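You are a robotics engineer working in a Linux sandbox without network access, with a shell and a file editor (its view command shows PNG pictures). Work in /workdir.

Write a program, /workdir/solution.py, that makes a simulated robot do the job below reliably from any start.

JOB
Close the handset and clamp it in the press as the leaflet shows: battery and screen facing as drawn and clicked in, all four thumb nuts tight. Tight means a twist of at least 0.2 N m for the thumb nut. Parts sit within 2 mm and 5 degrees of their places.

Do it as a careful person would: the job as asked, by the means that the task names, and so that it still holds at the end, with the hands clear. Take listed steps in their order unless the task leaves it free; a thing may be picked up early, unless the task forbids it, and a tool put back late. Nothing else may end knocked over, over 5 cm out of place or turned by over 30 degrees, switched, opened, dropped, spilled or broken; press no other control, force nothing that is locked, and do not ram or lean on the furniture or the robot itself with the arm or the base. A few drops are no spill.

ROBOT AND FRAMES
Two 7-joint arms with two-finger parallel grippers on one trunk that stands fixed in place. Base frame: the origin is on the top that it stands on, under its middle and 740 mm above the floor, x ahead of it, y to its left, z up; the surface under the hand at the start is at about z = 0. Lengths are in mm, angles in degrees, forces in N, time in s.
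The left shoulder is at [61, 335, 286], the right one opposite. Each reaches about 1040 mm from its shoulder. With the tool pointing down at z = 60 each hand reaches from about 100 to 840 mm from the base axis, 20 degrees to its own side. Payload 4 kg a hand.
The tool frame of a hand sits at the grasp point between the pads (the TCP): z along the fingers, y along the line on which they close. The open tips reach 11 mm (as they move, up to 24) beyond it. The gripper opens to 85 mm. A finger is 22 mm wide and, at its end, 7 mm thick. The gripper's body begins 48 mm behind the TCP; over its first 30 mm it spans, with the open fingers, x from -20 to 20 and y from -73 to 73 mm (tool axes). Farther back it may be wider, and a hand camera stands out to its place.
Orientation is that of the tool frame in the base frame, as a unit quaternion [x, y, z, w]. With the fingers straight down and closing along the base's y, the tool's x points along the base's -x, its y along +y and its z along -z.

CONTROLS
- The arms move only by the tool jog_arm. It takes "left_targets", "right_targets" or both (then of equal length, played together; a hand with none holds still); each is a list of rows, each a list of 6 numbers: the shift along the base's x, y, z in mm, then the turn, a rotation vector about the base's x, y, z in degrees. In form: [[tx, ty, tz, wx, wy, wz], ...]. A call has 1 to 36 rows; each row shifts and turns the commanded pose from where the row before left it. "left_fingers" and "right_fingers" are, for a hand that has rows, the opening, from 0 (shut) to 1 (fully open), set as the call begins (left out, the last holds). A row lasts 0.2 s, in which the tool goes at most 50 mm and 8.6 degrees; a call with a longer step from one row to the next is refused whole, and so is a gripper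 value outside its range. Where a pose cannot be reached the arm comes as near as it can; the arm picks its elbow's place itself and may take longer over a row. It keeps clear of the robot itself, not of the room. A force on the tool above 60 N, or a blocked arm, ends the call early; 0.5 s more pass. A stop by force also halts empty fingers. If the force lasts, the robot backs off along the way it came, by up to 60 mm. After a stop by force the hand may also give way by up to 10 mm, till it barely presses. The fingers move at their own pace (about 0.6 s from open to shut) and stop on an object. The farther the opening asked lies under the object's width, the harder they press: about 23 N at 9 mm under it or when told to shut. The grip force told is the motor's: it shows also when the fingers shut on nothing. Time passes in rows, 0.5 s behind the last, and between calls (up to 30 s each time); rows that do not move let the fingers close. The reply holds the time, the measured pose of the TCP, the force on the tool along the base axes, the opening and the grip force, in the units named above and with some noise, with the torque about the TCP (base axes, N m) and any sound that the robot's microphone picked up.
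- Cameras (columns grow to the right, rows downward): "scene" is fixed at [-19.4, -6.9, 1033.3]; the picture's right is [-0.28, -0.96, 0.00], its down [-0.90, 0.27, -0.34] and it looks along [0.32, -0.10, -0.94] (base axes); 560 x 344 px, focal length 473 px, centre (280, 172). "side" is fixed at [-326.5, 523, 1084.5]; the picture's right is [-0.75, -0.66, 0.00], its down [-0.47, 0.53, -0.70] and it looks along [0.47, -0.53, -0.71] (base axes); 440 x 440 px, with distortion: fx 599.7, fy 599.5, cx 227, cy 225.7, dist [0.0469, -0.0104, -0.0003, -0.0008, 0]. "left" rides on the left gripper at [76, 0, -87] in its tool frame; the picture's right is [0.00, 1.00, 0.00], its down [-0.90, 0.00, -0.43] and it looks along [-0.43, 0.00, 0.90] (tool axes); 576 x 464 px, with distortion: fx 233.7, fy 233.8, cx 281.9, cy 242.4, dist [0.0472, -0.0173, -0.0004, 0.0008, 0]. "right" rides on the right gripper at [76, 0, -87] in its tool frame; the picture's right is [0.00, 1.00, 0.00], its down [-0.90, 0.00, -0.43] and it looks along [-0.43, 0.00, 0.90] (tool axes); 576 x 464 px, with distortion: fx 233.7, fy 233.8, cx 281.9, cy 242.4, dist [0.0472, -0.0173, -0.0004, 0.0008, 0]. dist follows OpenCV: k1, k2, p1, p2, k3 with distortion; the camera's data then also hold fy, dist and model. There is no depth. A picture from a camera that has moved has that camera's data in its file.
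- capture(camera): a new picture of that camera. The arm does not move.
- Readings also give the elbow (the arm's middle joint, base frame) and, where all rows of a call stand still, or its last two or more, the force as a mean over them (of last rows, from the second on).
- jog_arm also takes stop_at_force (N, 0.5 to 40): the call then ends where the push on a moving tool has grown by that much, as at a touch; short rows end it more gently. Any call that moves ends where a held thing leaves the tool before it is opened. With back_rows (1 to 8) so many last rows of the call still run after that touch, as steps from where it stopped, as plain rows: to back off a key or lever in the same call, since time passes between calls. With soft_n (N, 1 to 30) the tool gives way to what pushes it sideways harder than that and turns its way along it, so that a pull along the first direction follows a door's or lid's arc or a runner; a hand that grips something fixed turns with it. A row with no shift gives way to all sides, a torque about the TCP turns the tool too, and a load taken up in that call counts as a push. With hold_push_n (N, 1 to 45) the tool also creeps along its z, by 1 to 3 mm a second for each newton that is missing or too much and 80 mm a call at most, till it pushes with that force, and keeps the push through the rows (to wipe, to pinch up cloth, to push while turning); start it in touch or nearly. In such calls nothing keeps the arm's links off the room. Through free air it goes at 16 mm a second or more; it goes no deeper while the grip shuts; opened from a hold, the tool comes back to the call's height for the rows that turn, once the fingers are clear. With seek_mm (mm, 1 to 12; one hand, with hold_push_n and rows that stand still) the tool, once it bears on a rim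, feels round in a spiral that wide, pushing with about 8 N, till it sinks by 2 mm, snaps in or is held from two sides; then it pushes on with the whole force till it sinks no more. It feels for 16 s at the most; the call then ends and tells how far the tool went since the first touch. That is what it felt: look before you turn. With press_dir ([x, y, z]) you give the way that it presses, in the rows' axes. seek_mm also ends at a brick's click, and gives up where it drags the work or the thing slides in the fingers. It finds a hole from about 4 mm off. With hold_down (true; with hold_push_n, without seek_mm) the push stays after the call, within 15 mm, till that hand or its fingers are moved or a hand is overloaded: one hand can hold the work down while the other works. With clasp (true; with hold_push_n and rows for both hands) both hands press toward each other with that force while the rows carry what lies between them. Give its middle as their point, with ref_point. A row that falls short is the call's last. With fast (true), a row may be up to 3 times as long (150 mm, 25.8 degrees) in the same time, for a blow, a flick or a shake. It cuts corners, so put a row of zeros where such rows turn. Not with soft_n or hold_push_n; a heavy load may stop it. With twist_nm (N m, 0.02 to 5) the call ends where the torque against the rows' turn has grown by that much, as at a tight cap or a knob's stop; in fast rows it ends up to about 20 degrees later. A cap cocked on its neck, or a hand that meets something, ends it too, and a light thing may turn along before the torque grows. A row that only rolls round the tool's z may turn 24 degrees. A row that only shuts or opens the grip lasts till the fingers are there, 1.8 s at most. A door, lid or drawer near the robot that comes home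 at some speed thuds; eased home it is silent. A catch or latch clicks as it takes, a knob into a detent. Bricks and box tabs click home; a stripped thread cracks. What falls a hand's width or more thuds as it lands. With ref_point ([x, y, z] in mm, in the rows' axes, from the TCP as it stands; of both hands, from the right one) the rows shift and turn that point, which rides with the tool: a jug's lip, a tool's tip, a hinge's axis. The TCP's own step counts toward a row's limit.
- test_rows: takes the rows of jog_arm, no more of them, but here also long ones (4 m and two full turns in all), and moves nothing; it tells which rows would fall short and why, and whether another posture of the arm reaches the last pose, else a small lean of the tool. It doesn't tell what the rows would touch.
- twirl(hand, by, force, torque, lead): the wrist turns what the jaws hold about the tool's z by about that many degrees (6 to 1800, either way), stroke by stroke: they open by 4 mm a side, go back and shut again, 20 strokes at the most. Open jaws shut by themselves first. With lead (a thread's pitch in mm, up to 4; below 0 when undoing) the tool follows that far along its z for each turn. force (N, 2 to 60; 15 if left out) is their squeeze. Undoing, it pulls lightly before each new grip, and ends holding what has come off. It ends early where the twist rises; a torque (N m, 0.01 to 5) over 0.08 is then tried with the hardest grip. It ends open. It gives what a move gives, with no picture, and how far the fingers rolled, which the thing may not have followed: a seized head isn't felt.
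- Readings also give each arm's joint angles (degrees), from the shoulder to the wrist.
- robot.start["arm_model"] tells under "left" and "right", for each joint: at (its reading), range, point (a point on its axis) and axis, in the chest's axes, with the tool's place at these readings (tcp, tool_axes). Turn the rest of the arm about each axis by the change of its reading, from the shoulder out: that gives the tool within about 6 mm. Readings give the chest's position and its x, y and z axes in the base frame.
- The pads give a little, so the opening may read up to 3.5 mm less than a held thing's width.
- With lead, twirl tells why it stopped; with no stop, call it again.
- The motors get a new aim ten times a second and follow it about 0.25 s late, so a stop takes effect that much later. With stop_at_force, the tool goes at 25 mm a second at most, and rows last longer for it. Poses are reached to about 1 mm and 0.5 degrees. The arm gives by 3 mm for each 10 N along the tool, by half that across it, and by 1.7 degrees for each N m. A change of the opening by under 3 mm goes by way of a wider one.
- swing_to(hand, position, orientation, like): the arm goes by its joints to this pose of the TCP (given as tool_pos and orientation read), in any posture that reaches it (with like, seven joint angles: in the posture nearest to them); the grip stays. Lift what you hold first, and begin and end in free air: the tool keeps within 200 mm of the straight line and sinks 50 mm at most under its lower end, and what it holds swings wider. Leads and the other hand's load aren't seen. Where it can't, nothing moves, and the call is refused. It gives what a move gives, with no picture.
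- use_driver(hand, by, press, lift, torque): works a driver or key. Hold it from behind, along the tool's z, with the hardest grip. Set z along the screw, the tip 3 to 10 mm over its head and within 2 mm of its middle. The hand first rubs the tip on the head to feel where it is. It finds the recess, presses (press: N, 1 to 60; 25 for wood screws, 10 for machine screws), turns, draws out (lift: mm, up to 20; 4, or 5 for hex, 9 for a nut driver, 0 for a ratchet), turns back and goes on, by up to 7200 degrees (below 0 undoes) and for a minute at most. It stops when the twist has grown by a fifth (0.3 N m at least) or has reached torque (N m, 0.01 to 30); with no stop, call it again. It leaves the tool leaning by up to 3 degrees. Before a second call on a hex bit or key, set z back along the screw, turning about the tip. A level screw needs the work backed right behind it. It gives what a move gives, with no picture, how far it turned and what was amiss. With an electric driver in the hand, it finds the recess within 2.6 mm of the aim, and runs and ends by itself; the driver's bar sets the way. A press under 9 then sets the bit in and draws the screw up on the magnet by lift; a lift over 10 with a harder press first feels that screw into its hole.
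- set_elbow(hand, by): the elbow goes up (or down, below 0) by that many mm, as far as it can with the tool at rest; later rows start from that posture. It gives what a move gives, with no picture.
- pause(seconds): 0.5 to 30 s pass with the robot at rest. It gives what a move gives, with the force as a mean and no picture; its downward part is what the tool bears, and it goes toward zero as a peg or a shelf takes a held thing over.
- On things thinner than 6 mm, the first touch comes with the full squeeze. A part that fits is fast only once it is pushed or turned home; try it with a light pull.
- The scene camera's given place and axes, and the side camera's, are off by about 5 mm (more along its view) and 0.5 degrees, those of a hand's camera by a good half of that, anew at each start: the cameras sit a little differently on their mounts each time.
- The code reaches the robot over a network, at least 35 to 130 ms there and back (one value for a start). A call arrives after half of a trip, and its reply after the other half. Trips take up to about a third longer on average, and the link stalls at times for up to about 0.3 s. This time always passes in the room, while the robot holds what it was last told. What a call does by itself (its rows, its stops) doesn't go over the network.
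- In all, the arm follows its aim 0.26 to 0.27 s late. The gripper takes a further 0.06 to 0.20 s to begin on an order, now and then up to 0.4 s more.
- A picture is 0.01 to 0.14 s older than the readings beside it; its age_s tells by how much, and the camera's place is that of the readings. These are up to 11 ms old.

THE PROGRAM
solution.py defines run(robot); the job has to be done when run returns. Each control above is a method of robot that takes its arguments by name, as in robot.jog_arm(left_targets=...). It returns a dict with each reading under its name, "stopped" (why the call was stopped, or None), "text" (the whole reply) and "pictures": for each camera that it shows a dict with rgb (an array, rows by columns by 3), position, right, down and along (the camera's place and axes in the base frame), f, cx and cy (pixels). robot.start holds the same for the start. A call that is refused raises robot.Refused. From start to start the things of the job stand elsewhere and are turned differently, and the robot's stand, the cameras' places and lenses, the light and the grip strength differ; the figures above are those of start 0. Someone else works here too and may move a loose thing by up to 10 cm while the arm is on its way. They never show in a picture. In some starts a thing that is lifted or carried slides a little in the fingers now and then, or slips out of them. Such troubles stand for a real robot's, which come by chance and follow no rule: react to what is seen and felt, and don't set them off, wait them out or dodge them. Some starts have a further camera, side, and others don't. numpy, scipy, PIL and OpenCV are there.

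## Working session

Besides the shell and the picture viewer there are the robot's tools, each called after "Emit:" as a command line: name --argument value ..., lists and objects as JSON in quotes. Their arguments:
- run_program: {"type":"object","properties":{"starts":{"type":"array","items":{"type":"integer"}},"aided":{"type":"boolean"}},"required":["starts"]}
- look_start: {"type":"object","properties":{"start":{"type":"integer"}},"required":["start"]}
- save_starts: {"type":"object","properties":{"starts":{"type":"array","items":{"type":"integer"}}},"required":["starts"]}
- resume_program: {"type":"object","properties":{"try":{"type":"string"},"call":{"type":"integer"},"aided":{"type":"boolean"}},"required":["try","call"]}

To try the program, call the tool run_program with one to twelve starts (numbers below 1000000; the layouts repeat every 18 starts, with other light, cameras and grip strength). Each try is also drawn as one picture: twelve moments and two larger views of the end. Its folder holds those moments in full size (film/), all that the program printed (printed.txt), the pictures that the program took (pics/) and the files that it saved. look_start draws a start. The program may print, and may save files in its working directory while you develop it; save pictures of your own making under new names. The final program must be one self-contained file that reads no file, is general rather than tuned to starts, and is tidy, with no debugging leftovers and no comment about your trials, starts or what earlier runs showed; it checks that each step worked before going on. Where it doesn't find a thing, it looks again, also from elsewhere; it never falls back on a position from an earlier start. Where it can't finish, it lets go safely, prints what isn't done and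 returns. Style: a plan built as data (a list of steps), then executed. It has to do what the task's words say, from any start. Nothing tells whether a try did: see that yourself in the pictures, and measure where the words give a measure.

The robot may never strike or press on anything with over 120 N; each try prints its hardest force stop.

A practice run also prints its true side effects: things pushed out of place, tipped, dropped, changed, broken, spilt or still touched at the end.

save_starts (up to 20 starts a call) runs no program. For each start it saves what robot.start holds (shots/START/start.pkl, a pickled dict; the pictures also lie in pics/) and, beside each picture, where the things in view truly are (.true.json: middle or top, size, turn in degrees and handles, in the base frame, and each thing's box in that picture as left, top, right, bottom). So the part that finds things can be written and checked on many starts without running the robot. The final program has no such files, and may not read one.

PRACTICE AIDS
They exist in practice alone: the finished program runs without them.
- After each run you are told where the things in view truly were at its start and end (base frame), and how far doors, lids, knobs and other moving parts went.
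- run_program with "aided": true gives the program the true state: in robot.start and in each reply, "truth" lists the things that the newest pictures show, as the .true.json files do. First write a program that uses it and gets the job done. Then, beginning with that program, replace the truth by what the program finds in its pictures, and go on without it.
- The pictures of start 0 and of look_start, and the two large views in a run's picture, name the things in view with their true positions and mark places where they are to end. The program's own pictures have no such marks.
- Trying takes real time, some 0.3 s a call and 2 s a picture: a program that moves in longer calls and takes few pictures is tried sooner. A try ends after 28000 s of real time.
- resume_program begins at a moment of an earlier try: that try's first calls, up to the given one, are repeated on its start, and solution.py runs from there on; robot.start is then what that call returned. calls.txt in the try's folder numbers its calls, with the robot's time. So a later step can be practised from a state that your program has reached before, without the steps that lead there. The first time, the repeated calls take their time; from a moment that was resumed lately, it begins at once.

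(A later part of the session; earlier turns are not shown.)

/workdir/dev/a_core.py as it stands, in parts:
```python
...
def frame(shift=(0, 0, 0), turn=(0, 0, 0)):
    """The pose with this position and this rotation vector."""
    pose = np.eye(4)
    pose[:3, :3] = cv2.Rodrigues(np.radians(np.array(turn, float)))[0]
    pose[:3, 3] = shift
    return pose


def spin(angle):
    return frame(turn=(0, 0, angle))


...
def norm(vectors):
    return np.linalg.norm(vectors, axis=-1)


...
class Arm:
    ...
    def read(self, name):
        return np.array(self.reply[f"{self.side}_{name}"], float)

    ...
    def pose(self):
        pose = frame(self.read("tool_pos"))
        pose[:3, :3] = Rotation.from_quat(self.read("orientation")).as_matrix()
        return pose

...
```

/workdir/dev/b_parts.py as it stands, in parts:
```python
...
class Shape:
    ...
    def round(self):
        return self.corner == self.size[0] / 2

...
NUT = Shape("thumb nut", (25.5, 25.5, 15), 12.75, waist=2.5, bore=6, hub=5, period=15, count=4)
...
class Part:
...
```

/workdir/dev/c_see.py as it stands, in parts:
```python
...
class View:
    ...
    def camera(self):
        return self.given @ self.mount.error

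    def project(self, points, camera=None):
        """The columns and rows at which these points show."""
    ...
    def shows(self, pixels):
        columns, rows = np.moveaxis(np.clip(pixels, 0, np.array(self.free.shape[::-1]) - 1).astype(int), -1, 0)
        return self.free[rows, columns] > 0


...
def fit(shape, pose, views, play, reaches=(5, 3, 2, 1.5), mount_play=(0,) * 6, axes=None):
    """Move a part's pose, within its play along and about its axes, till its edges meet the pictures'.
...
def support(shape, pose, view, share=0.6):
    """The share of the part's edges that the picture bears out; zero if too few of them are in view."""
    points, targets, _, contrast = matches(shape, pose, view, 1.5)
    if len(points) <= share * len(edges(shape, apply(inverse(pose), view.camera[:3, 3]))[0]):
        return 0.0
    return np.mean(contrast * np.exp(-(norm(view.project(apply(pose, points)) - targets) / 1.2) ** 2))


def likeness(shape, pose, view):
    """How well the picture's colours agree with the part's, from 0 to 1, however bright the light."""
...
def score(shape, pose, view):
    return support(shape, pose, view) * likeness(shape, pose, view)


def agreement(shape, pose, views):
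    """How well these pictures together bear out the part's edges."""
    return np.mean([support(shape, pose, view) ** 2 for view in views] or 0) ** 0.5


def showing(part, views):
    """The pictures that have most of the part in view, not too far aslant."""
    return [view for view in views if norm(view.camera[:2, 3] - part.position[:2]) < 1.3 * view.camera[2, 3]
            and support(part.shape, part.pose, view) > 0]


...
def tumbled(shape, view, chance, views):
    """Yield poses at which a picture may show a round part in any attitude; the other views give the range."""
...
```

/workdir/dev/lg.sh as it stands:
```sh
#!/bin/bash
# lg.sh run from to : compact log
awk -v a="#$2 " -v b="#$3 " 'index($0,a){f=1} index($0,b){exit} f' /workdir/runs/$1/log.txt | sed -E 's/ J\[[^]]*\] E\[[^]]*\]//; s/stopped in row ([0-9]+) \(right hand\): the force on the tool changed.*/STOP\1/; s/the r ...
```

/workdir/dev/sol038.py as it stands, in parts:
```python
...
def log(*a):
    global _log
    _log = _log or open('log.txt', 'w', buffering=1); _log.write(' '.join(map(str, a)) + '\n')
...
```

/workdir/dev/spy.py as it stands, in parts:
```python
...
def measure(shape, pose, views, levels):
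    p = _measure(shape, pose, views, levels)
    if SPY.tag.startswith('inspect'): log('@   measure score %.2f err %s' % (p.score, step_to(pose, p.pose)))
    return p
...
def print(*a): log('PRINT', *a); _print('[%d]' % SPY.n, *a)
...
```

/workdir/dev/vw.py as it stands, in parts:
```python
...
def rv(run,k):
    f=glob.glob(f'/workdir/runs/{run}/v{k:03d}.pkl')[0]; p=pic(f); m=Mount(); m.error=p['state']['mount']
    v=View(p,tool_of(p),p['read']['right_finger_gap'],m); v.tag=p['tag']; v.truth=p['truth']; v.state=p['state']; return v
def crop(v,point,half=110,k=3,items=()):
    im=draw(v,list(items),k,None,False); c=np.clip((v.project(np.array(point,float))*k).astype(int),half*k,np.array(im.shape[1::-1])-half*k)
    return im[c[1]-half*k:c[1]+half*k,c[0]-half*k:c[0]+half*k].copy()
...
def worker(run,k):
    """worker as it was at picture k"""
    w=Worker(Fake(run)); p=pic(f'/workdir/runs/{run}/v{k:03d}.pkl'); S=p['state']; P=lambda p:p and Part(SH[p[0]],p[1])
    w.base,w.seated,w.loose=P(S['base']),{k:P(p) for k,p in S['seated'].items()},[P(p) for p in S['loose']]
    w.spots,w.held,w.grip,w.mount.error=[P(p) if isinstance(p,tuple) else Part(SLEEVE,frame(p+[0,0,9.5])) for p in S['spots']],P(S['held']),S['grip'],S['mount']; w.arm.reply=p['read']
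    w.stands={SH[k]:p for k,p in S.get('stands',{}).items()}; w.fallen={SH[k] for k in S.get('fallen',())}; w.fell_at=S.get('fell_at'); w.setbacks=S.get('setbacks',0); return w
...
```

```bash
cd /workdir/dev; grep -n "capture.*set_aside" ../runs/042_start62/log.txt | tail -3; grep "capture" ../runs/042_start69/log.txt | tail -130 | head -5; python - <<'E'
from vw import *
import re
ims=[]
txt=open('/workdir/runs/042_start62/log.txt').read()
ks=[int(k) for k in re.findall(r'capture v(\d+) set_aside',txt)][-3:]
for k in ks:
    v=rv('042_start62',k); ims.append(cv2.resize(crop(v,(106,-201,12),50,4),(400,400)))
    print([t for t in v.truth if t['name']=='thumb nut' and t['centre'][2]<20])
txt=open('/workdir/runs/042_start69/log.txt').read()
ks=[int(k) for k in re.findall(r'capture v(\d+) survey',txt)][-30:]
V=[rv('042_start69',k) for k in ks]; c=np.array([60,-353,8.])
V=sorted([v for v in V if v.shows(v.project(c))],key=lambda v:norm(v.camera[:3,3]-c))
for v in V[:3]: ims.append(cv2.resize(crop(v,c,110,2),(400,400)))
cv2.imwrite('a.png',np.vstack([np.hstack(ims[:3]),np.hstack(ims[3:])]))
w=worker('042_start69',ks[0]); print(w.arm.chain.shoulder,w.idle.chain.shoulder)
E
```

```text
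1246:  #1007 capture v227 set_aside thumb nut
1249:  #1010 capture v228 set_aside thumb nut
1252:  #1013 capture v229 set_aside thumb nut
  #712 capture v145 check_press 
  #715 capture v146 check_press 
  #718 capture v147 check_press 
  #721 capture v148 inspect thumb nut
  #724 capture v149 inspect thumb nut
[{'name': 'thumb nut', 'centre': [106.0, -201.0, 12.0], 'size': [26.0, 26.0, 15.0], 'yaw': 91.0, 'tilt': 90, 'foot_top_z': [-5.0, 29.0]}]
[{'name': 'thumb nut', 'centre': [106.0, -201.0, 12.0], 'size': [26.0, 26.0, 15.0], 'yaw': 91.0, 'tilt': 90, 'foot_top_z': [-5.0, 29.0]}]
[{'name': 'thumb nut', 'centre': [106.0, -201.0, 12.0], 'size': [26.0, 26.0, 15.0], 'yaw': 91.0, 'tilt': 90, 'foot_top_z': [-5.0, 29.0]}]
[  60.23 -329.98  285.8 ] [ 59.97 330.02 285.8 ]
```

View /workdir/dev/a.png

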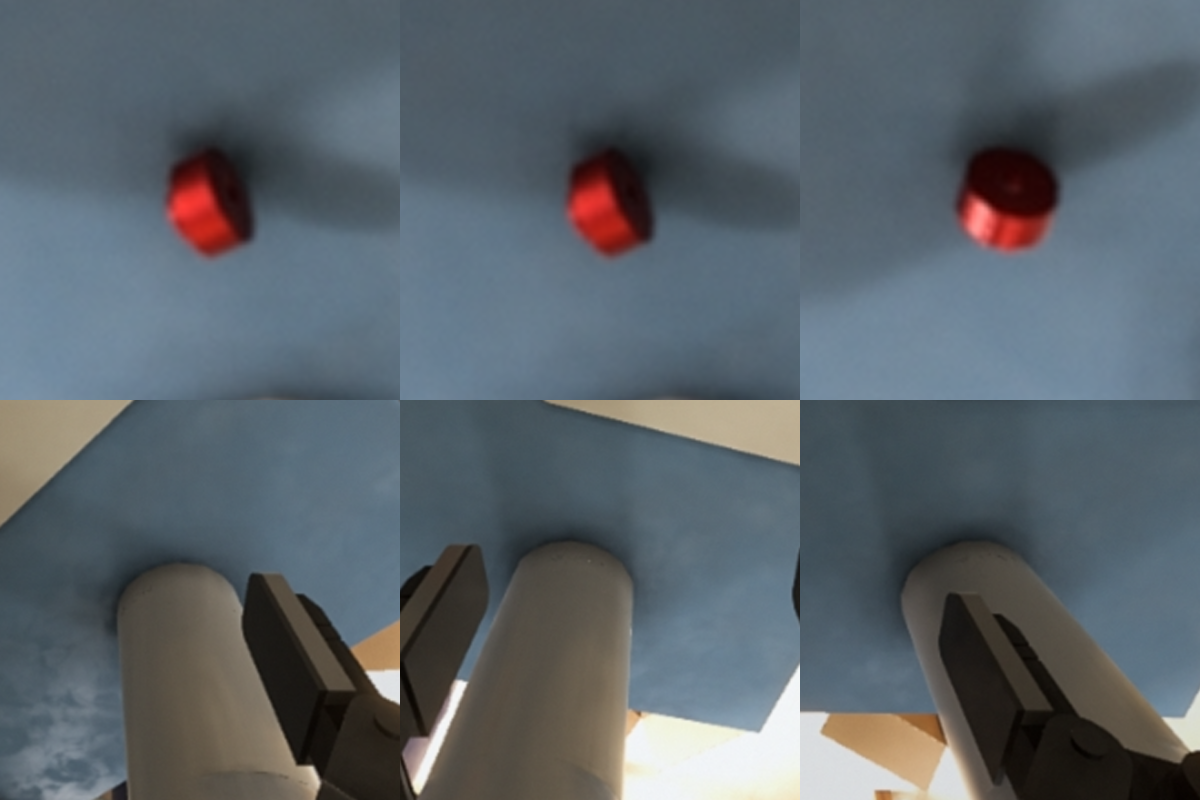

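```bash
cd /workdir/dev; cat > t6.py <<'E'
from vw import *
import re
run='042_start62'; V=[rv(run,k) for k in (227,228,229)]; c=np.array([106,-201,12.5])
best=[]
for yaw in range(0,360,10):
    p=frame(c)@spin(yaw)@frame(turn=(0,90,0)); p=fit(NUT,p,V,(2,2,0,0,0,5),(3,2,1.5),axes=frame(c)); best.append((agreement(NUT,p,V),yaw,p))
best.sort(key=lambda x:-x[0])
for a,yaw,p in best[:1]+[b for b in best if b[2][:3,2]@best[0][2][:3,2]<0][:1]: print(a,yaw,p[:3,3],p[:3,2],[(round(support(NUT,p,v),2),round(likeness(NUT,p,v),2)) for v in V])
p=best[0][2]
cv2.imwrite('a.png',np.hstack([crop(v,c,30,7,[(NUT,p)]) for v in V]))
for v in V:
    for q in tumbled(NUT,v,lambda x:norm(x[:2]-c[:2])<30,V):
        m=measure(NUT,q,V,[0]); print('tumbled',q[:3,3],q[:3,2],round(score(NUT,q,v),2),'->',m.position,m.pose[:3,2],round(m.score,2),round(agreement(NUT,m.pose,showing(m,V)),2))
txt=open(f'/workdir/runs/{run}/log.txt').read()
ks=[int(k) for k in re.findall(r'capture v(\d+) survey',txt) if int(k)>229][:27]
S=[rv(run,k) for k in ks]; S=showing(Part(NUT,p),S); print([(int(norm(v.camera[:3,3]-c)),round(support(NUT,p,v),2),round(likeness(NUT,p,v),2)) for v in S],agreement(NUT,p,S))
E
python t6.py; F='fing=85\|set_e\|check_press'; ./lg.sh 042_start71 300 800 170 | grep "@\|PRINT\|DROP" | grep -v "check_press\|recover\|@    " | awk '/DROP/{f=1} f' | head -50
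```

```text
0.6457728084168294 0 [ 106.17 -201.43   12.5 ] [1.   0.01 0.  ] [(np.float64(0.73), np.float64(0.4)), (np.float64(0.7), np.float64(0.4)), (np.float64(0.48), np.float64(0.25))]
0.454971210222321 130 [ 107.42 -201.14   12.5 ] [-0.68  0.74  0.  ] [(np.float64(0.47), np.float64(0.44)), (np.float64(0.45), np.float64(0.44)), (np.float64(0.45), np.float64(0.33))]
tumbled [ 115.68 -191.44   22.  ] [-1.   -0.05  0.07] 0.31 -> [ 111.31 -201.29   12.68] [-1.   -0.01  0.  ] 0.35 0.62
tumbled [ 108.15 -203.9     7.  ] [-0.78  0.33  0.53] 0.31 -> [ 104.81 -202.54   10.62] [ 0.76 -0.41 -0.51] 0.56 0.65
[(364, np.float64(0.58), np.float64(0.45)), (329, np.float64(0.6), np.float64(0.43)), (389, np.float64(0.3), np.float64(0.41)), (496, np.float64(0.33), np.float64(0.4)), (498, np.float64(0.44), np.float64(0.29)), (465, np.float64(0.38), np.float64(0.24)), (314, np.float64(0.51), np.float64(0.3)), (258, np.float64(0.33), np.float64(0.54)), (391, np.float64(0.58), np.float64(0.26)), (382, np.float64(0.38), np.float64(0.4)), (287, np.float64(0.45), np.float64(0.34)), (404, np.float64(0.5), np.float64(0.29)), (381, np.float64(0.58), np.float64(0.41))] 0.4693750430507923
```

View /workdir/dev/a.png

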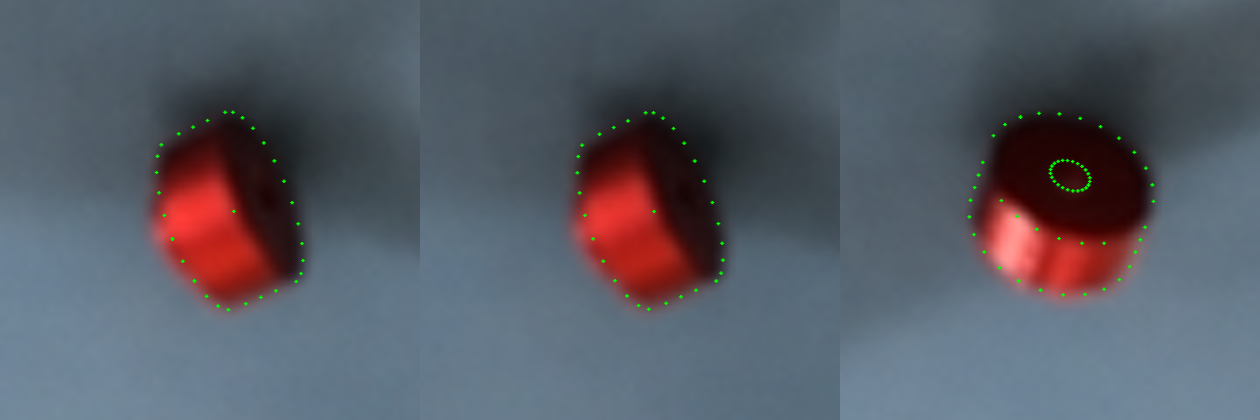

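```bash
cd /workdir/dev; ls; wc -l a_core.py b_parts.py c_see.py d_job.py; cat a_core.py
```

```text
a.png
a_core.bak
a_core.py
b.png
b_parts.bak
b_parts.py
c.png
c1.py
c2.py
c3.py
c_see.bak
c_see.py
cal005.npy
cals.pkl
cand
d_job.bak
d_job.py
data.py
dbg.py
drop.py
drop1.py
drop2.py
ds.py
e_survey.py
ed.py
falls.pkl
falls.py
k1.py
kin.py
lg.sh
m1.py
m10.py
m11.py
m12.py
m13.py
m14.py
m15.py
m16.py
m17.py
m18.py
m2.py
m3.py
m4.py
m5.py
m6.py
m7.py
m8.py
m9.py
mk.sh
mkres.py
mont.py
moved.py
p1.py
p10.py
p11.py
p12.py
p13.py
p14.py
p15.py
p16.py
p17.py
p18.py
p19.py
p2.py
p20.py
p21.py
p22.py
p23.py
p3.py
p4.py
p5.py
p6.py
p7.py
p8.py
p9.py
q1.py
q2.py
q3.py
sol038.py
spy.py
t1.py
t2.py
t3.py
t4.py
t5.py
t6.py
tab.py
truth.py
vis0.py
vw.py
x1.py
xlib.py
  404 a_core.py
  206 b_parts.py
  390 c_see.py
  596 d_job.py
 1596 total
"""Close the handset and clamp it in the screen press, in the leaflet's order.

The right hand does the work and finds everything with its own camera. Lengths are in mm
and angles in degrees. A pose is a 4x4 matrix; a part's pose lies in its middle, with x
along its length and z along its height.
"""
import contextlib
import functools
import heapq
import itertools
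from collections.abc import Callable
from dataclasses import dataclass, field
from typing import NamedTuple

import cv2
import numpy as np
from scipy import fft
from scipy.spatial.transform import Rotation


class Setback(Exception):
    """A step did not go as meant. It may be tried again after a fresh look."""


# ---------------------------------------------------------------- geometry

UP = np.array([0.0, 0.0, 1.0])


def frame(shift=(0, 0, 0), turn=(0, 0, 0)):
    """The pose with this position and this rotation vector."""
    pose = np.eye(4)
    pose[:3, :3] = cv2.Rodrigues(np.radians(np.array(turn, float)))[0]
    pose[:3, 3] = shift
    return pose


def spin(angle):
    return frame(turn=(0, 0, angle))


FLIP = frame(turn=(180, 0, 0))


def pointing(point, heading, lean=0):
    """The tool pointing down, its camera toward the heading; a lean lowers the camera."""
    return frame(point) @ spin(heading) @ frame(turn=(0, lean, 0)) @ FLIP


def raised(pose, height):
    return frame((0, 0, height)) @ pose


def backed(pose, distance):
    """The tool drawn back along its fingers."""
    return pose @ frame((0, 0, -distance))


def eased(pose, distance):
    """The tool drawn up as steeply as it can be without going sideways between its fingers."""
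    way = UP - pose[2, 1] * pose[:3, 1]
    return frame(distance * way / norm(way)) @ pose


def coming(pose, distance):
    """The tool on its way to a grip: it waits in line with the part, and comes down steeply from there."""
    return backed(pose, distance) if distance >= HOVER else eased(pose, distance)


def moved(pose, step):
    """The pose shifted, and turned about its own origin, along the outer axes."""
    result = frame(pose[:3, 3] + step[:3], step[3:])
    result[:3, :3] = result[:3, :3] @ pose[:3, :3]
    return result


def step_to(start, goal):
    """The shift and the turn that lead from one pose to another."""
    turn = cv2.Rodrigues(goal[:3, :3] @ start[:3, :3].T)[0].ravel()
    return np.r_[goal[:3, 3] - start[:3, 3], np.degrees(turn)]


def apply(pose, points):
    return np.asarray(points, float) @ pose[:3, :3].T + pose[:3, 3]


def inverse(pose):
    return np.linalg.inv(pose)


def norm(vectors):
    return np.linalg.norm(vectors, axis=-1)


def wrap(angle):
    return (angle + 180) % 360 - 180


def azimuth(vector):
    return np.degrees(np.arctan2(vector[1], vector[0]))


def slope(pose):
    """The angle between the pose's z axis and the vertical, up or down."""
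    return np.degrees(np.arccos(min(1.0, abs(pose[2, 2]))))


def turn_to(first, second):
    """The shortest turn that takes the first direction into the second."""
    side = np.cross(first, second)
    return side / max(norm(side), 1e-9) * np.degrees(np.arctan2(norm(side), first @ second))


def tipping(axis):
    return turn_to(UP, axis)


def levelled(pose):
    """The pose turned about its origin, by as little as it takes to make its z axis upright or level."""
    axis = pose[:3, 2]
    wanted = np.sign(axis[2]) * UP if slope(pose) < 60 else axis * [1, 1, 0]
    return moved(pose, np.r_[0, 0, 0, turn_to(axis, wanted)])


def lattice(*axes):
    return np.stack(np.meshgrid(*axes, indexing="ij"), -1).reshape(-1, len(axes))


def ring(radius, height, pitch=45):
    angles = np.radians(range(0, 360, pitch))
    return np.c_[radius * np.cos(angles), radius * np.sin(angles), 0 * angles + height]


@dataclass
class Solid:
    """An upright prism with rounded corners, to be kept clear of."""
    pose: np.ndarray
    size: tuple
    corner: float = 0

    def distance(self, points):
        beyond = abs(apply(inverse(self.pose), points)) - np.array(self.size) / 2
        flat = beyond[..., :2] + self.corner
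        side = norm(np.maximum(flat, 0)) + np.minimum(flat.max(-1), 0) - self.corner
        both = np.stack([side, beyond[..., 2]], -1)
        return norm(np.maximum(both, 0)) + np.minimum(both.max(-1), 0)


def column(point, diameter, height):
    return Solid(frame((point[0], point[1], height / 2)), (diameter, diameter, height), diameter / 2)


# ---------------------------------------------------------------- the robot

TRUNK = [column((0, 0), 96, 60), column((0, 0), 36, 2000), Solid(frame((0, 0, 96)), (142, 54, 20))]
HOVER = 48              # the hand waits and looks this far from where it grips or lets go
WRIST = 310             # from the tool point back to the wrist's bend
HAND_BALLS = np.array(  # x, y, z, radius: camera, its bracket, the box opposite, the wrist
    [(76, 0, -87, 21), (52, 0, -106, 16), (-45, 0, -82, 24), (-45, 0, -103, 24),
     (58, 22, -187, 36), (58, -22, -187, 36), (0, 0, -105, 38)]
    + [(0, 0, z, 46) for z in range(-140, -341, -25)], float)


def tip_depth(gap):
    """How far the fingertips reach beyond the tool point."""
    return float(np.interp(gap, [0, 20, 33, 45, 59, 70, 85], [24, 24.2, 23.3, 21.7, 19.2, 16.4, 11.1]))


def finger_blocks(gap, counts=(2, 2, 2)):
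    """The fingers' links as clouds of points in the tool frame."""
    half, tip = gap / 2, tip_depth(gap)
    sections = np.array([  # z, half width, inner and outer y
        (tip, 11, half, half + 7), (tip - 12, 11, half, half + 8), (tip - 36, 12, half, half + 15),
        (tip - 43, 20, half - 1, half + 22), (tip - 53, 20, half - 3, half + 32),
        (-88, 20, 0, 48 + 0.6 * half)])
    along, across, out = lattice(*[np.linspace(0, 1, count) for count in counts]).T
    blocks = []
    for side, (first, last) in itertools.product((1, -1), zip(sections, sections[1:])):
        z, width, inner, outer = (first + along[:, None] * (last - first)).T
        blocks.append(np.c_[(2 * across - 1) * width, side * (inner + out * (outer - inner)), z])
    return blocks


def hand_balls(gap, load=()):
    """The hand, with the points of what it holds, as balls in the tool frame."""
    points = np.concatenate(finger_blocks(gap, (3, 5, 3)) + [np.reshape(load, (-1, 3))])
    return np.r_[np.c_[points, np.zeros(len(points))], HAND_BALLS]


def clearance(poses, balls, solids):
    """The least distance from the hand at these poses to the solids, or from its body to the table."""
    points = np.array([apply(pose, balls[:, :3]) for pose in poses])
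    low, high = points.min((0, 1)) - 70, points.max((0, 1)) + 70
    least = min(25.0, (points[..., 2] - balls[:, 3])[:, balls[:, 3] > 0].min() - 5)
    for solid in solids:
        if norm(np.clip(solid.pose[:3, 3], low, high) - solid.pose[:3, 3]) < norm(solid.size) / 2:
            least = min(least, (solid.distance(points) - balls[:, 3]).min())
    return least


class Chain:
    """The kinematics of one arm, in its posture with the elbow up."""

    def __init__(self, start, side):
        model = start["arm_model"][side]
        chest = frame(start["chest position"])
        chest[:3, :3] = np.transpose(start["chest axes"])
        self.home, self.limits = np.array(model["at"]), np.array(model["range"])
        self.points, self.axes = apply(chest, model["point"]), np.array(model["axis"]) @ chest[:3, :3].T
        self.tool = frame(model["tcp"])
        self.tool[:3, :3] = np.transpose(model["tool_axes"])
        self.tool = chest @ self.tool
        self.shoulder = np.r_[self.points[0, :2], self.points[1, 2]]

    def forward(self, joints):
        """The tool's pose, and how it moves with each joint."""
        pose, points, axes = np.eye(4), [], []
        for point, axis, angle in zip(self.points, self.axes, joints - self.home):
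            points.append(apply(pose, point))
            axes.append(pose[:3, :3] @ axis)
            pose = pose @ frame(point, axis * angle) @ frame(-point)
        pose = pose @ self.tool
        return pose, np.c_[np.radians(np.cross(axes, pose[:3, 3] - points)), axes].T

    def wrist(self, pose):
        """From the shoulder to the wrist."""
        return pose[:3, 3] - WRIST * pose[:3, 2] - self.shoulder

    def twist(self, pose):
        """How far the hand is turned from having its camera on the side away from the shoulder."""
        upright = frame(turn=-tipping(-pose[:3, 2])) @ pose
        return wrap(azimuth(upright[:3, 0]) - azimuth(self.wrist(pose)))

    def strain(self, pose):
        """A cost for twisting the hand and for swinging the arm far round."""
        return abs(self.twist(pose)) / 25 + max(0, abs(azimuth(self.wrist(pose))) - 60) / 5

    def solve(self, pose):
        """The joint angles for this pose, or None if they would come close to a limit."""
        if not 240 < norm(self.wrist(pose)) < 725:
            return None
        side = self.axes[0, 2]
        joints = np.array([side * azimuth(self.wrist(pose)), 20, 0, 115, 0, 45, side * self.twist(pose)])
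        free, weights = [0, 1, 3, 4, 5, 6], np.array([1, 1, 1, 5, 5, 5])
        for _ in range(25):
            reached, rates = self.forward(joints)
            error = weights * step_to(reached, pose)
            if abs(error).max() < 0.3:
                margin = np.minimum(wrap(joints) - self.limits[:, 0], self.limits[:, 1] - wrap(joints))
                return wrap(joints) if (margin > [10, 5, 0, 1.5, 10, 5, 10]).all() else None
            rates = weights[:, None] * rates[:, free]
            change = np.linalg.solve(rates.T @ rates + 0.03 * np.eye(6), rates.T @ error)
            joints[free] += change * min(1, 25 / abs(change).max())
        return None

    def path(self, start, goal, level, roll=0):
        """Poses from start to goal, crossing at this height or above, clear of the shoulder.

        The last joint's angle at the start, roll, tells which way round the hand is twisted.
        """
        ends = [np.r_[pose[:2, 3], max(pose[2, 3], level), tipping(-pose[:3, 2]), near + wrap(self.twist(pose) - near)]
                for pose, near in ((start, roll), (goal, 0))]
        sweep = azimuth(self.wrist(goal)) - azimuth(self.wrist(start))
        change = ends[1] - ends[0]
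        count = max(norm(change[:3]) / 38, np.hypot(norm(change[3:6]), change[6] + sweep) / 8)
        nearest = min(275, norm(self.wrist(start)), norm(self.wrist(goal)))
        poses = []
        for state in np.linspace(*ends, int(count) + 2):
            pose = frame(state[:3], state[3:6])
            wrist = self.wrist(pose @ FLIP)
            needed = np.sqrt(max(nearest ** 2 - wrist[2] ** 2, 0))
            pose[:2, 3] += wrist[:2] * max(needed / norm(wrist[:2]) - 1, 0)
            poses.append(pose @ spin(state[6] + azimuth(wrist)) @ FLIP)
        return poses + [goal]

    def paths(self, start, goal, roll):
        """Ways from start to goal: ever higher ones, then such that go round the shoulder."""
        levels = (0, 85, 110, 150, 210, 280)
        for level in levels:
            yield self.path(start, goal, level, roll)
        bearings = np.linspace(*[azimuth(self.wrist(pose)) for pose in (start, goal)], 5)
        for (radius, chosen), level in itertools.product(((280, [2]), (215, [1, 2, 3, 4]), (215, range(5))), levels[2:]):
            stops = [pointing((*self.shoulder[:2], level), bearings[k]) @ frame((radius, 0, 0)) for k in chosen]
            legs = zip([start] + stops, stops + [goal])
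            yield [pose for leg in legs for pose in self.path(*leg, level, roll if leg[0] is start else 0)]


def subdivided(start, poses, stride=40, twist=8.4):
    """The way through the poses, cut into steps no longer than a row's."""
    result = []
    for pose in poses:
        step = step_to(start, pose)
        count = int(np.ceil(max(norm(step[:3]) / stride, norm(step[3:]) / twist) - 0.01))
        result += [moved(start, step * (k + 1) / count) for k in range(count)]
        start = result[-1] if result else start
    return result


class Arm:
    """One arm. Every move is reckoned from the measured pose."""

    def __init__(self, robot, side):
        self.robot, self.side, self.reply = robot, side, robot.start
        self.chain = Chain(robot.start, side)
        self.snapped = False

    def call(self, control, **arguments):
        try:
            self.reply = getattr(self.robot, control)(**arguments)
        except self.robot.Refused as refusal:
            raise Setback(f"{control} was refused: {refusal}") from refusal
        self.listen(self.reply)
        if "left the tool" in (self.reply["stopped"] or ""):
            raise Setback("the part slipped out of the fingers")
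        return self.reply["stopped"]

    def listen(self, reply):
        self.snapped |= "snap" in reply["text"].partition("heard:")[2].split("\n")[0]
        return reply

    def read(self, name):
        return np.array(self.reply[f"{self.side}_{name}"], float)

    @property
    def pose(self):
        pose = frame(self.read("tool_pos"))
        pose[:3, :3] = Rotation.from_quat(self.read("orientation")).as_matrix()
        return pose

    @property
    def gap(self):
        return float(self.read("finger_gap"))

    @property
    def bears(self):
        """Whether the hand is pressing on something."""
        return norm(self.read("contact_force")) > 4

    def jog(self, rows, gap=None, **options):
        """Run the rows. Returns why they were stopped, if they were."""
        if gap is not None:
            options[f"{self.side}_fingers"] = float(np.clip(gap / 85, 0, 1))
        rows = np.reshape(rows, (-1, 6)).round(3).tolist() or [[0.0] * 6]
        for first in range(0, len(rows), 36):
            if self.call("jog_arm", **{f"{self.side}_targets": rows[first:first + 36]}, **options):
                break
        return self.reply["stopped"]

    def follow(self, poses, gap=None, stride=40, **options):
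        poses = [self.pose] + subdivided(self.pose, poses, stride)
        return self.jog([step_to(*pair) for pair in zip(poses, poses[1:])], gap, **options)

    def move(self, *poses, gap=None, stride=40):
        """Go through free air."""
        stopped = self.follow(poses, gap, stride)
        miss = norm(step_to(self.pose, poses[-1])[:3])
        if stopped or miss > 8:
            raise Setback(f"a move ended {miss:.0f} mm short: {stopped or 'out of reach'}")

    def settle(self, pose):
        """Take out what friction leaves of a move's error."""
        for _ in range(6):
            error = step_to(self.pose, pose)
            if not self.bears and (norm(error[:2]) > 0.55 or abs(error[2]) > 0.7 or norm(error[3:]) > 0.5):
                self.jog([error])

    def touch(self, pose, force, stride=5):
        """Go slowly toward the pose until something pushes back. Returns the way left."""
        start = self.pose
        way = step_to(start, pose)[:3]
        self.follow([pose], stride=stride, stop_at_force=force)
        return step_to(self.pose, pose)[:3] @ way / norm(way)

    def fingers(self, gap):
        self.jog([], gap)

    def swing(self, pose):
        """Go to the pose by the joints, ending with the elbow up."""
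        quaternion = Rotation.from_matrix(pose[:3, :3]).as_quat()
        joints = self.chain.solve(pose)
        if joints is None or self.call("swing_to", hand=self.side, position=pose[:3, 3].tolist(),
                                       orientation=quaternion.tolist(), like=joints.tolist()):
            raise Setback("the arm could not swing to its place")

    def way(self, goal, solids, gap=None, load=()):
        """The lowest way to the goal that is clear of the solids, or None."""
        start, balls = self.pose, hand_balls(max(self.gap, gap or 0), load)
        wanted = min(10, clearance([start, goal], balls, solids) - 1)
        best, most = None, min(wanted, 2) - 0.01
        for path in self.chain.paths(start, goal, self.read("joint angles")[6]):
            room = clearance(subdivided(start, path, 15), balls, solids)
            if room > most:
                best, most = path, room
            if room >= wanted:
                break
        return best

    def travel(self, goal, solids, gap=None, load=()):
        path = self.way(goal, solids, gap, load)
        if path is None:
            raise Setback("there is no clear way for the hand")
        self.move(*path, gap=gap)
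        if abs(self.read("joint angles")[2]) > 35:
            self.call("set_elbow", hand=self.side, by=300)
```

```bash
cd /workdir/dev; cat b_parts.py
```

```text
# ---------------------------------------------------------------- the parts

@dataclass(frozen=True)
class Shape:
    name: str
    size: tuple             # length, width, height
    corner: float           # radius of the outline's corners
    bite: float = 6         # how far the fingertips should reach past its waist
    waist: float = 0        # where it is gripped, above its middle
    bore: float = 0         # diameter of the hole, for the round parts
    hub: float = 0          # height of the narrow foot that it stands on
    period: int = 360       # turned by this angle it fits its place just as well
    count: int = 1

    @property
    def handle(self):
        """The size of what the fingers hold it by."""
        return KNOB.size if self is PLATE else self.size

    @property
    def width(self):
        return self.handle[1]

    @property
    def round(self):
        return self.corner == self.size[0] / 2

    @property
    def flat(self):
        """Whether it is gripped by its long edges, rather than by something round."""
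        return not self.round and self is not PLATE

    @property
    def ends(self):
        """The ways up in which it fits its place."""
        return [np.eye(4), FLIP] if self is SLEEVE else [np.eye(4)]

    def span(self, grip):
        """Its width between the fingers with this grip."""
        across = abs(grip[:3, 1])
        return across @ self.size if self.flat else (norm(across[:2]), across[2]) @ np.array(self.handle[1:])

    def askew(self, grip):
        """The angle by which the tool must lean, with this grip, to hold the part upright by its width."""
        if abs(grip[2, 1]) > 0.06 or self.span(grip) > self.width + 5:
            return 90
        return min(np.degrees(np.arccos(np.clip(-(end @ grip)[2, 2], -1, 1))) for end in self.ends)


BASE = Shape("press base", (160, 128, 16), 9)
BLUE_PAD = Shape("blue pad", (124, 59, 4), 8, period=180)
HANDSET = Shape("open handset", (124, 59, 7), 8)
BATTERY = Shape("battery", (80, 33, 4), 1)
SCREEN = Shape("screen", (124, 59, 4), 8)
RED_PAD = Shape("red pad", (124, 59, 5), 8, bite=5, period=180)
SLEEVE = Shape("sleeve", (14, 14, 19), 7, bite=3.5, bore=6.5, period=15, count=4)
PLATE = Shape("clear plate", (144, 118, 8), 8, bite=5, waist=22, period=180)
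KNOB = Shape("knob", (28, 28, 16), 14)
NUT = Shape("thumb nut", (25.5, 25.5, 15), 12.75, waist=2.5, bore=6, hub=5, period=15, count=4)

LEANS = np.array([0, 2.5, -2.5, 5, -5, 9, -9, 14, -14, 20, -20, 27, -27, 35, -35, 45, -45])
HUB_RADIUS = 7.2
KNOB_ON_PLATE = frame((0, 0, 22))
STUDS = [(52, 48), (-52, -48), (-52, 48), (52, -48)]    # on the base, in crosswise order
STUD_TOP, GUIDE_TOP = 34, 16.5                          # above the base's top face
STAND_TOP = 14                                          # each flat part waits on a stand that is a little smaller
PITCH = 1.0                                             # of the studs' thread
NEIGHBOURS = [                                          # the leaflet, the tray and the cloth, in the base's frame
    (frame((168, 0, -8), (0, 30, 0)) @ frame((50, 0, 150)), (100, 1200, 310)),
    (frame((5, -535, 7)), (180, 350, 30)),
    (frame((-180, -540, 14)), (150, 280, 44))]


@dataclass(eq=False)
class Part:
    shape: Shape
    pose: np.ndarray
    score: float = 0
    views: list = field(default_factory=list)   # the pictures that show it at this pose

    @property
    def position(self):
        return self.pose[:3, 3]

    @property
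    def bottom(self):
        return apply(self.pose, hull_points(self.shape))[:, 2].min()

    @property
    def top(self):
        return apply(self.pose, hull_points(self.shape))[:, 2].max()

    @property
    def lying(self):
        return slope(self.pose) > 60

    @property
    def sure(self):
        """Whether it was seen so well that further pictures are not worth taking."""
        return self.score > 0.4 and len(self.views) > 5 if self.lying else self.score > 0.25

    def solids(self):
        solids = [Solid(self.pose, self.shape.size, self.shape.corner)]
        if self.shape is PLATE:
            solids.append(Solid(self.pose @ frame((0, 0, 15)), (28, 28, 30), 14))
        if self.shape is BASE:
            solids += [Solid(self.pose @ pose, size) for pose, size in NEIGHBOURS]
            for x, y in np.sign(STUDS):
                solids.append(Solid(self.pose @ frame((52 * x, 48 * y, 8)), (6, 6, 2 * STUD_TOP), 3))
                solids.append(Solid(self.pose @ frame((60 * x, 27.5 * y, 8)), (15, 15, 2 * GUIDE_TOP)))
        return solids


@functools.cache
def hull_points(shape):
    """Points round a part's rims."""
    half = np.array(shape.size) / 2
    if not shape.bore:
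        return lattice(np.linspace(-1, 1, 9), np.linspace(-1, 1, 5), (-1, 1)) * half
    rims = [(half[0], half[2]), (half[0], shape.hub - half[2]), (HUB_RADIUS, -half[2])]
    return np.concatenate([ring(*rim, 30) for rim in rims])


def tips_level(tool, gap):
    """The height of the fingertips' lowest corner."""
    return apply(tool, lattice((-11, 11), (-gap / 2 - 7, gap / 2 + 7), [tip_depth(gap)]))[:, 2].min()


class Option(NamedTuple):
    """A pose that the tool might take, to look, to grip a part or to let go of it."""
    cost: float
    tool: np.ndarray
    gap: float = 85
    part: Part = None
    bite: float = 0         # how far the fingertips reach past the least that holds the part

    @property
    def grip(self):
        return inverse(self.part.pose) @ self.tool


def squares(part):
    """Yield the tool's poses in the part's waist that close across it from above, in line with its axes."""
    shape, pose = part.shape, part.pose @ frame(part.shape.waist * UP)
    if not shape.flat and slope(pose) > 1:
        pose = pose @ spin(azimuth(pose[2, :2]))
    closings = [spin(heading) for heading in range(0, 360, 90 if shape.flat else 15)]
    closings += [frame(turn=(roll, 0, 0)) for roll in (90, -90) if shape is not PLATE]
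    for closing, quarter in itertools.product(closings, range(0, 360, 90)):
        square = pose @ closing @ pointing((0, 0, 0), 0, quarter)
        if (shape.span(closing) < 82 and square[2, 2] < -0.3
                and abs(square[2, 1]) < (0.8 if shape.flat else 0.3 if part.lying else 0.6)):
            yield square


def grips(part, most=45):
    """Yield ways to take hold of a part, leaning at most so far from square.

    A flat part is best gripped in its middle, with the fingertips well past its underside.
    One that leans may be gripped a little askew, by its ends, or by the faces at its upper edge.
    """
    shape, inner = part.shape, inverse(part.pose)
    for square in squares(part):
        length, _, depth = abs(inner[:3, :3] @ square[:3, :3]).T @ shape.size / 2
        roll = np.degrees(np.arcsin(square[2, 1]))
        offsets, floors, skews, lip = (0, 5.5, -5.5, 8.5, -8.5), [part.bottom], [0], 0
        if shape.flat:
            square, lip = backed(square, max(0, depth - 5)), min(depth, 5) - 0.5
            offsets, floors = np.linspace(-0.72, 0.72, 7) * length, {0, part.bottom}
            skews = np.arange(0, min(abs(roll), 20) + 1, 5)
        for skew, lean, offset in itertools.product(skews, LEANS[abs(LEANS) <= most], offsets):
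            middle = square @ frame((offset * shape.flat, 0, 0))
            level = square @ frame((offset, 0, 0), (skew * np.sign(roll), 0, 0))
            span, slant = shape.span(inner @ level), shape.width / 2 * abs(level[:3, 2] @ square[:3, 1])
            slant *= span / shape.width
            deepest = backed(level @ frame((0, 0, shape.bite + slant), (0, lean, 0)), tip_depth(span))
            for floor in floors if deepest[2, 2] < -0.64 else ():
                lift = max(0, floor + 0.3 - tips_level(deepest, span))
                tool = eased(deepest, lift / np.sqrt(1 - deepest[2, 1] ** 2))
                bite = tip_depth(span) - slant - apply(inverse(tool), middle[:3, 3])[2]
                cost = 2 * shape.askew(inner @ tool) + slope(tool) + 150 * abs(tool[2, 1])
                cost += abs(offset) * (1 if shape.flat else 10)
                cost += 8 * max(0, shape.bite - bite) + 40 * max(0, 3 - bite - lip) * shape.flat
                for play in (18 if shape.bore else 12, 7) if bite + lip > 1.2 else ():
                    yield Option(cost + 10 * (play == 7), tool, min(85, span + play), part, bite + lip)


def ranked(options, chain, solids, retreat):
    """Yield the options that the arm can reach and leave untouched, cheapest first.

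    retreat(pose, mm) is the way out. The fingers must also have room to close on a part that they grip.
    """
    numbers, balls = itertools.count(), functools.cache(hand_balls)
    queue = [(option.cost + chain.strain(option.tool), next(numbers), False, option) for option in options]
    heapq.heapify(queue)
    while queue:
        cost, number, checked, option = heapq.heappop(queue)
        if checked:
            yield option
            continue
        poses = [retreat(option.tool, distance) for distance in (1.5, 10, 25, HOVER)]
        closed = option.part.shape.span(option.grip) + 3 if option.bite else option.gap
        if clearance(poses[:1], balls(round(closed, 1)), solids) > 1:
            room = clearance(poses, balls(round(option.gap, 1)), solids)
            if room > 1 and chain.solve(poses[0]) is not None and chain.solve(poses[-1]) is not None:
                heapq.heappush(queue, (cost + 2 * max(0, 9 - room) ** 1.5, number, True, option))
```

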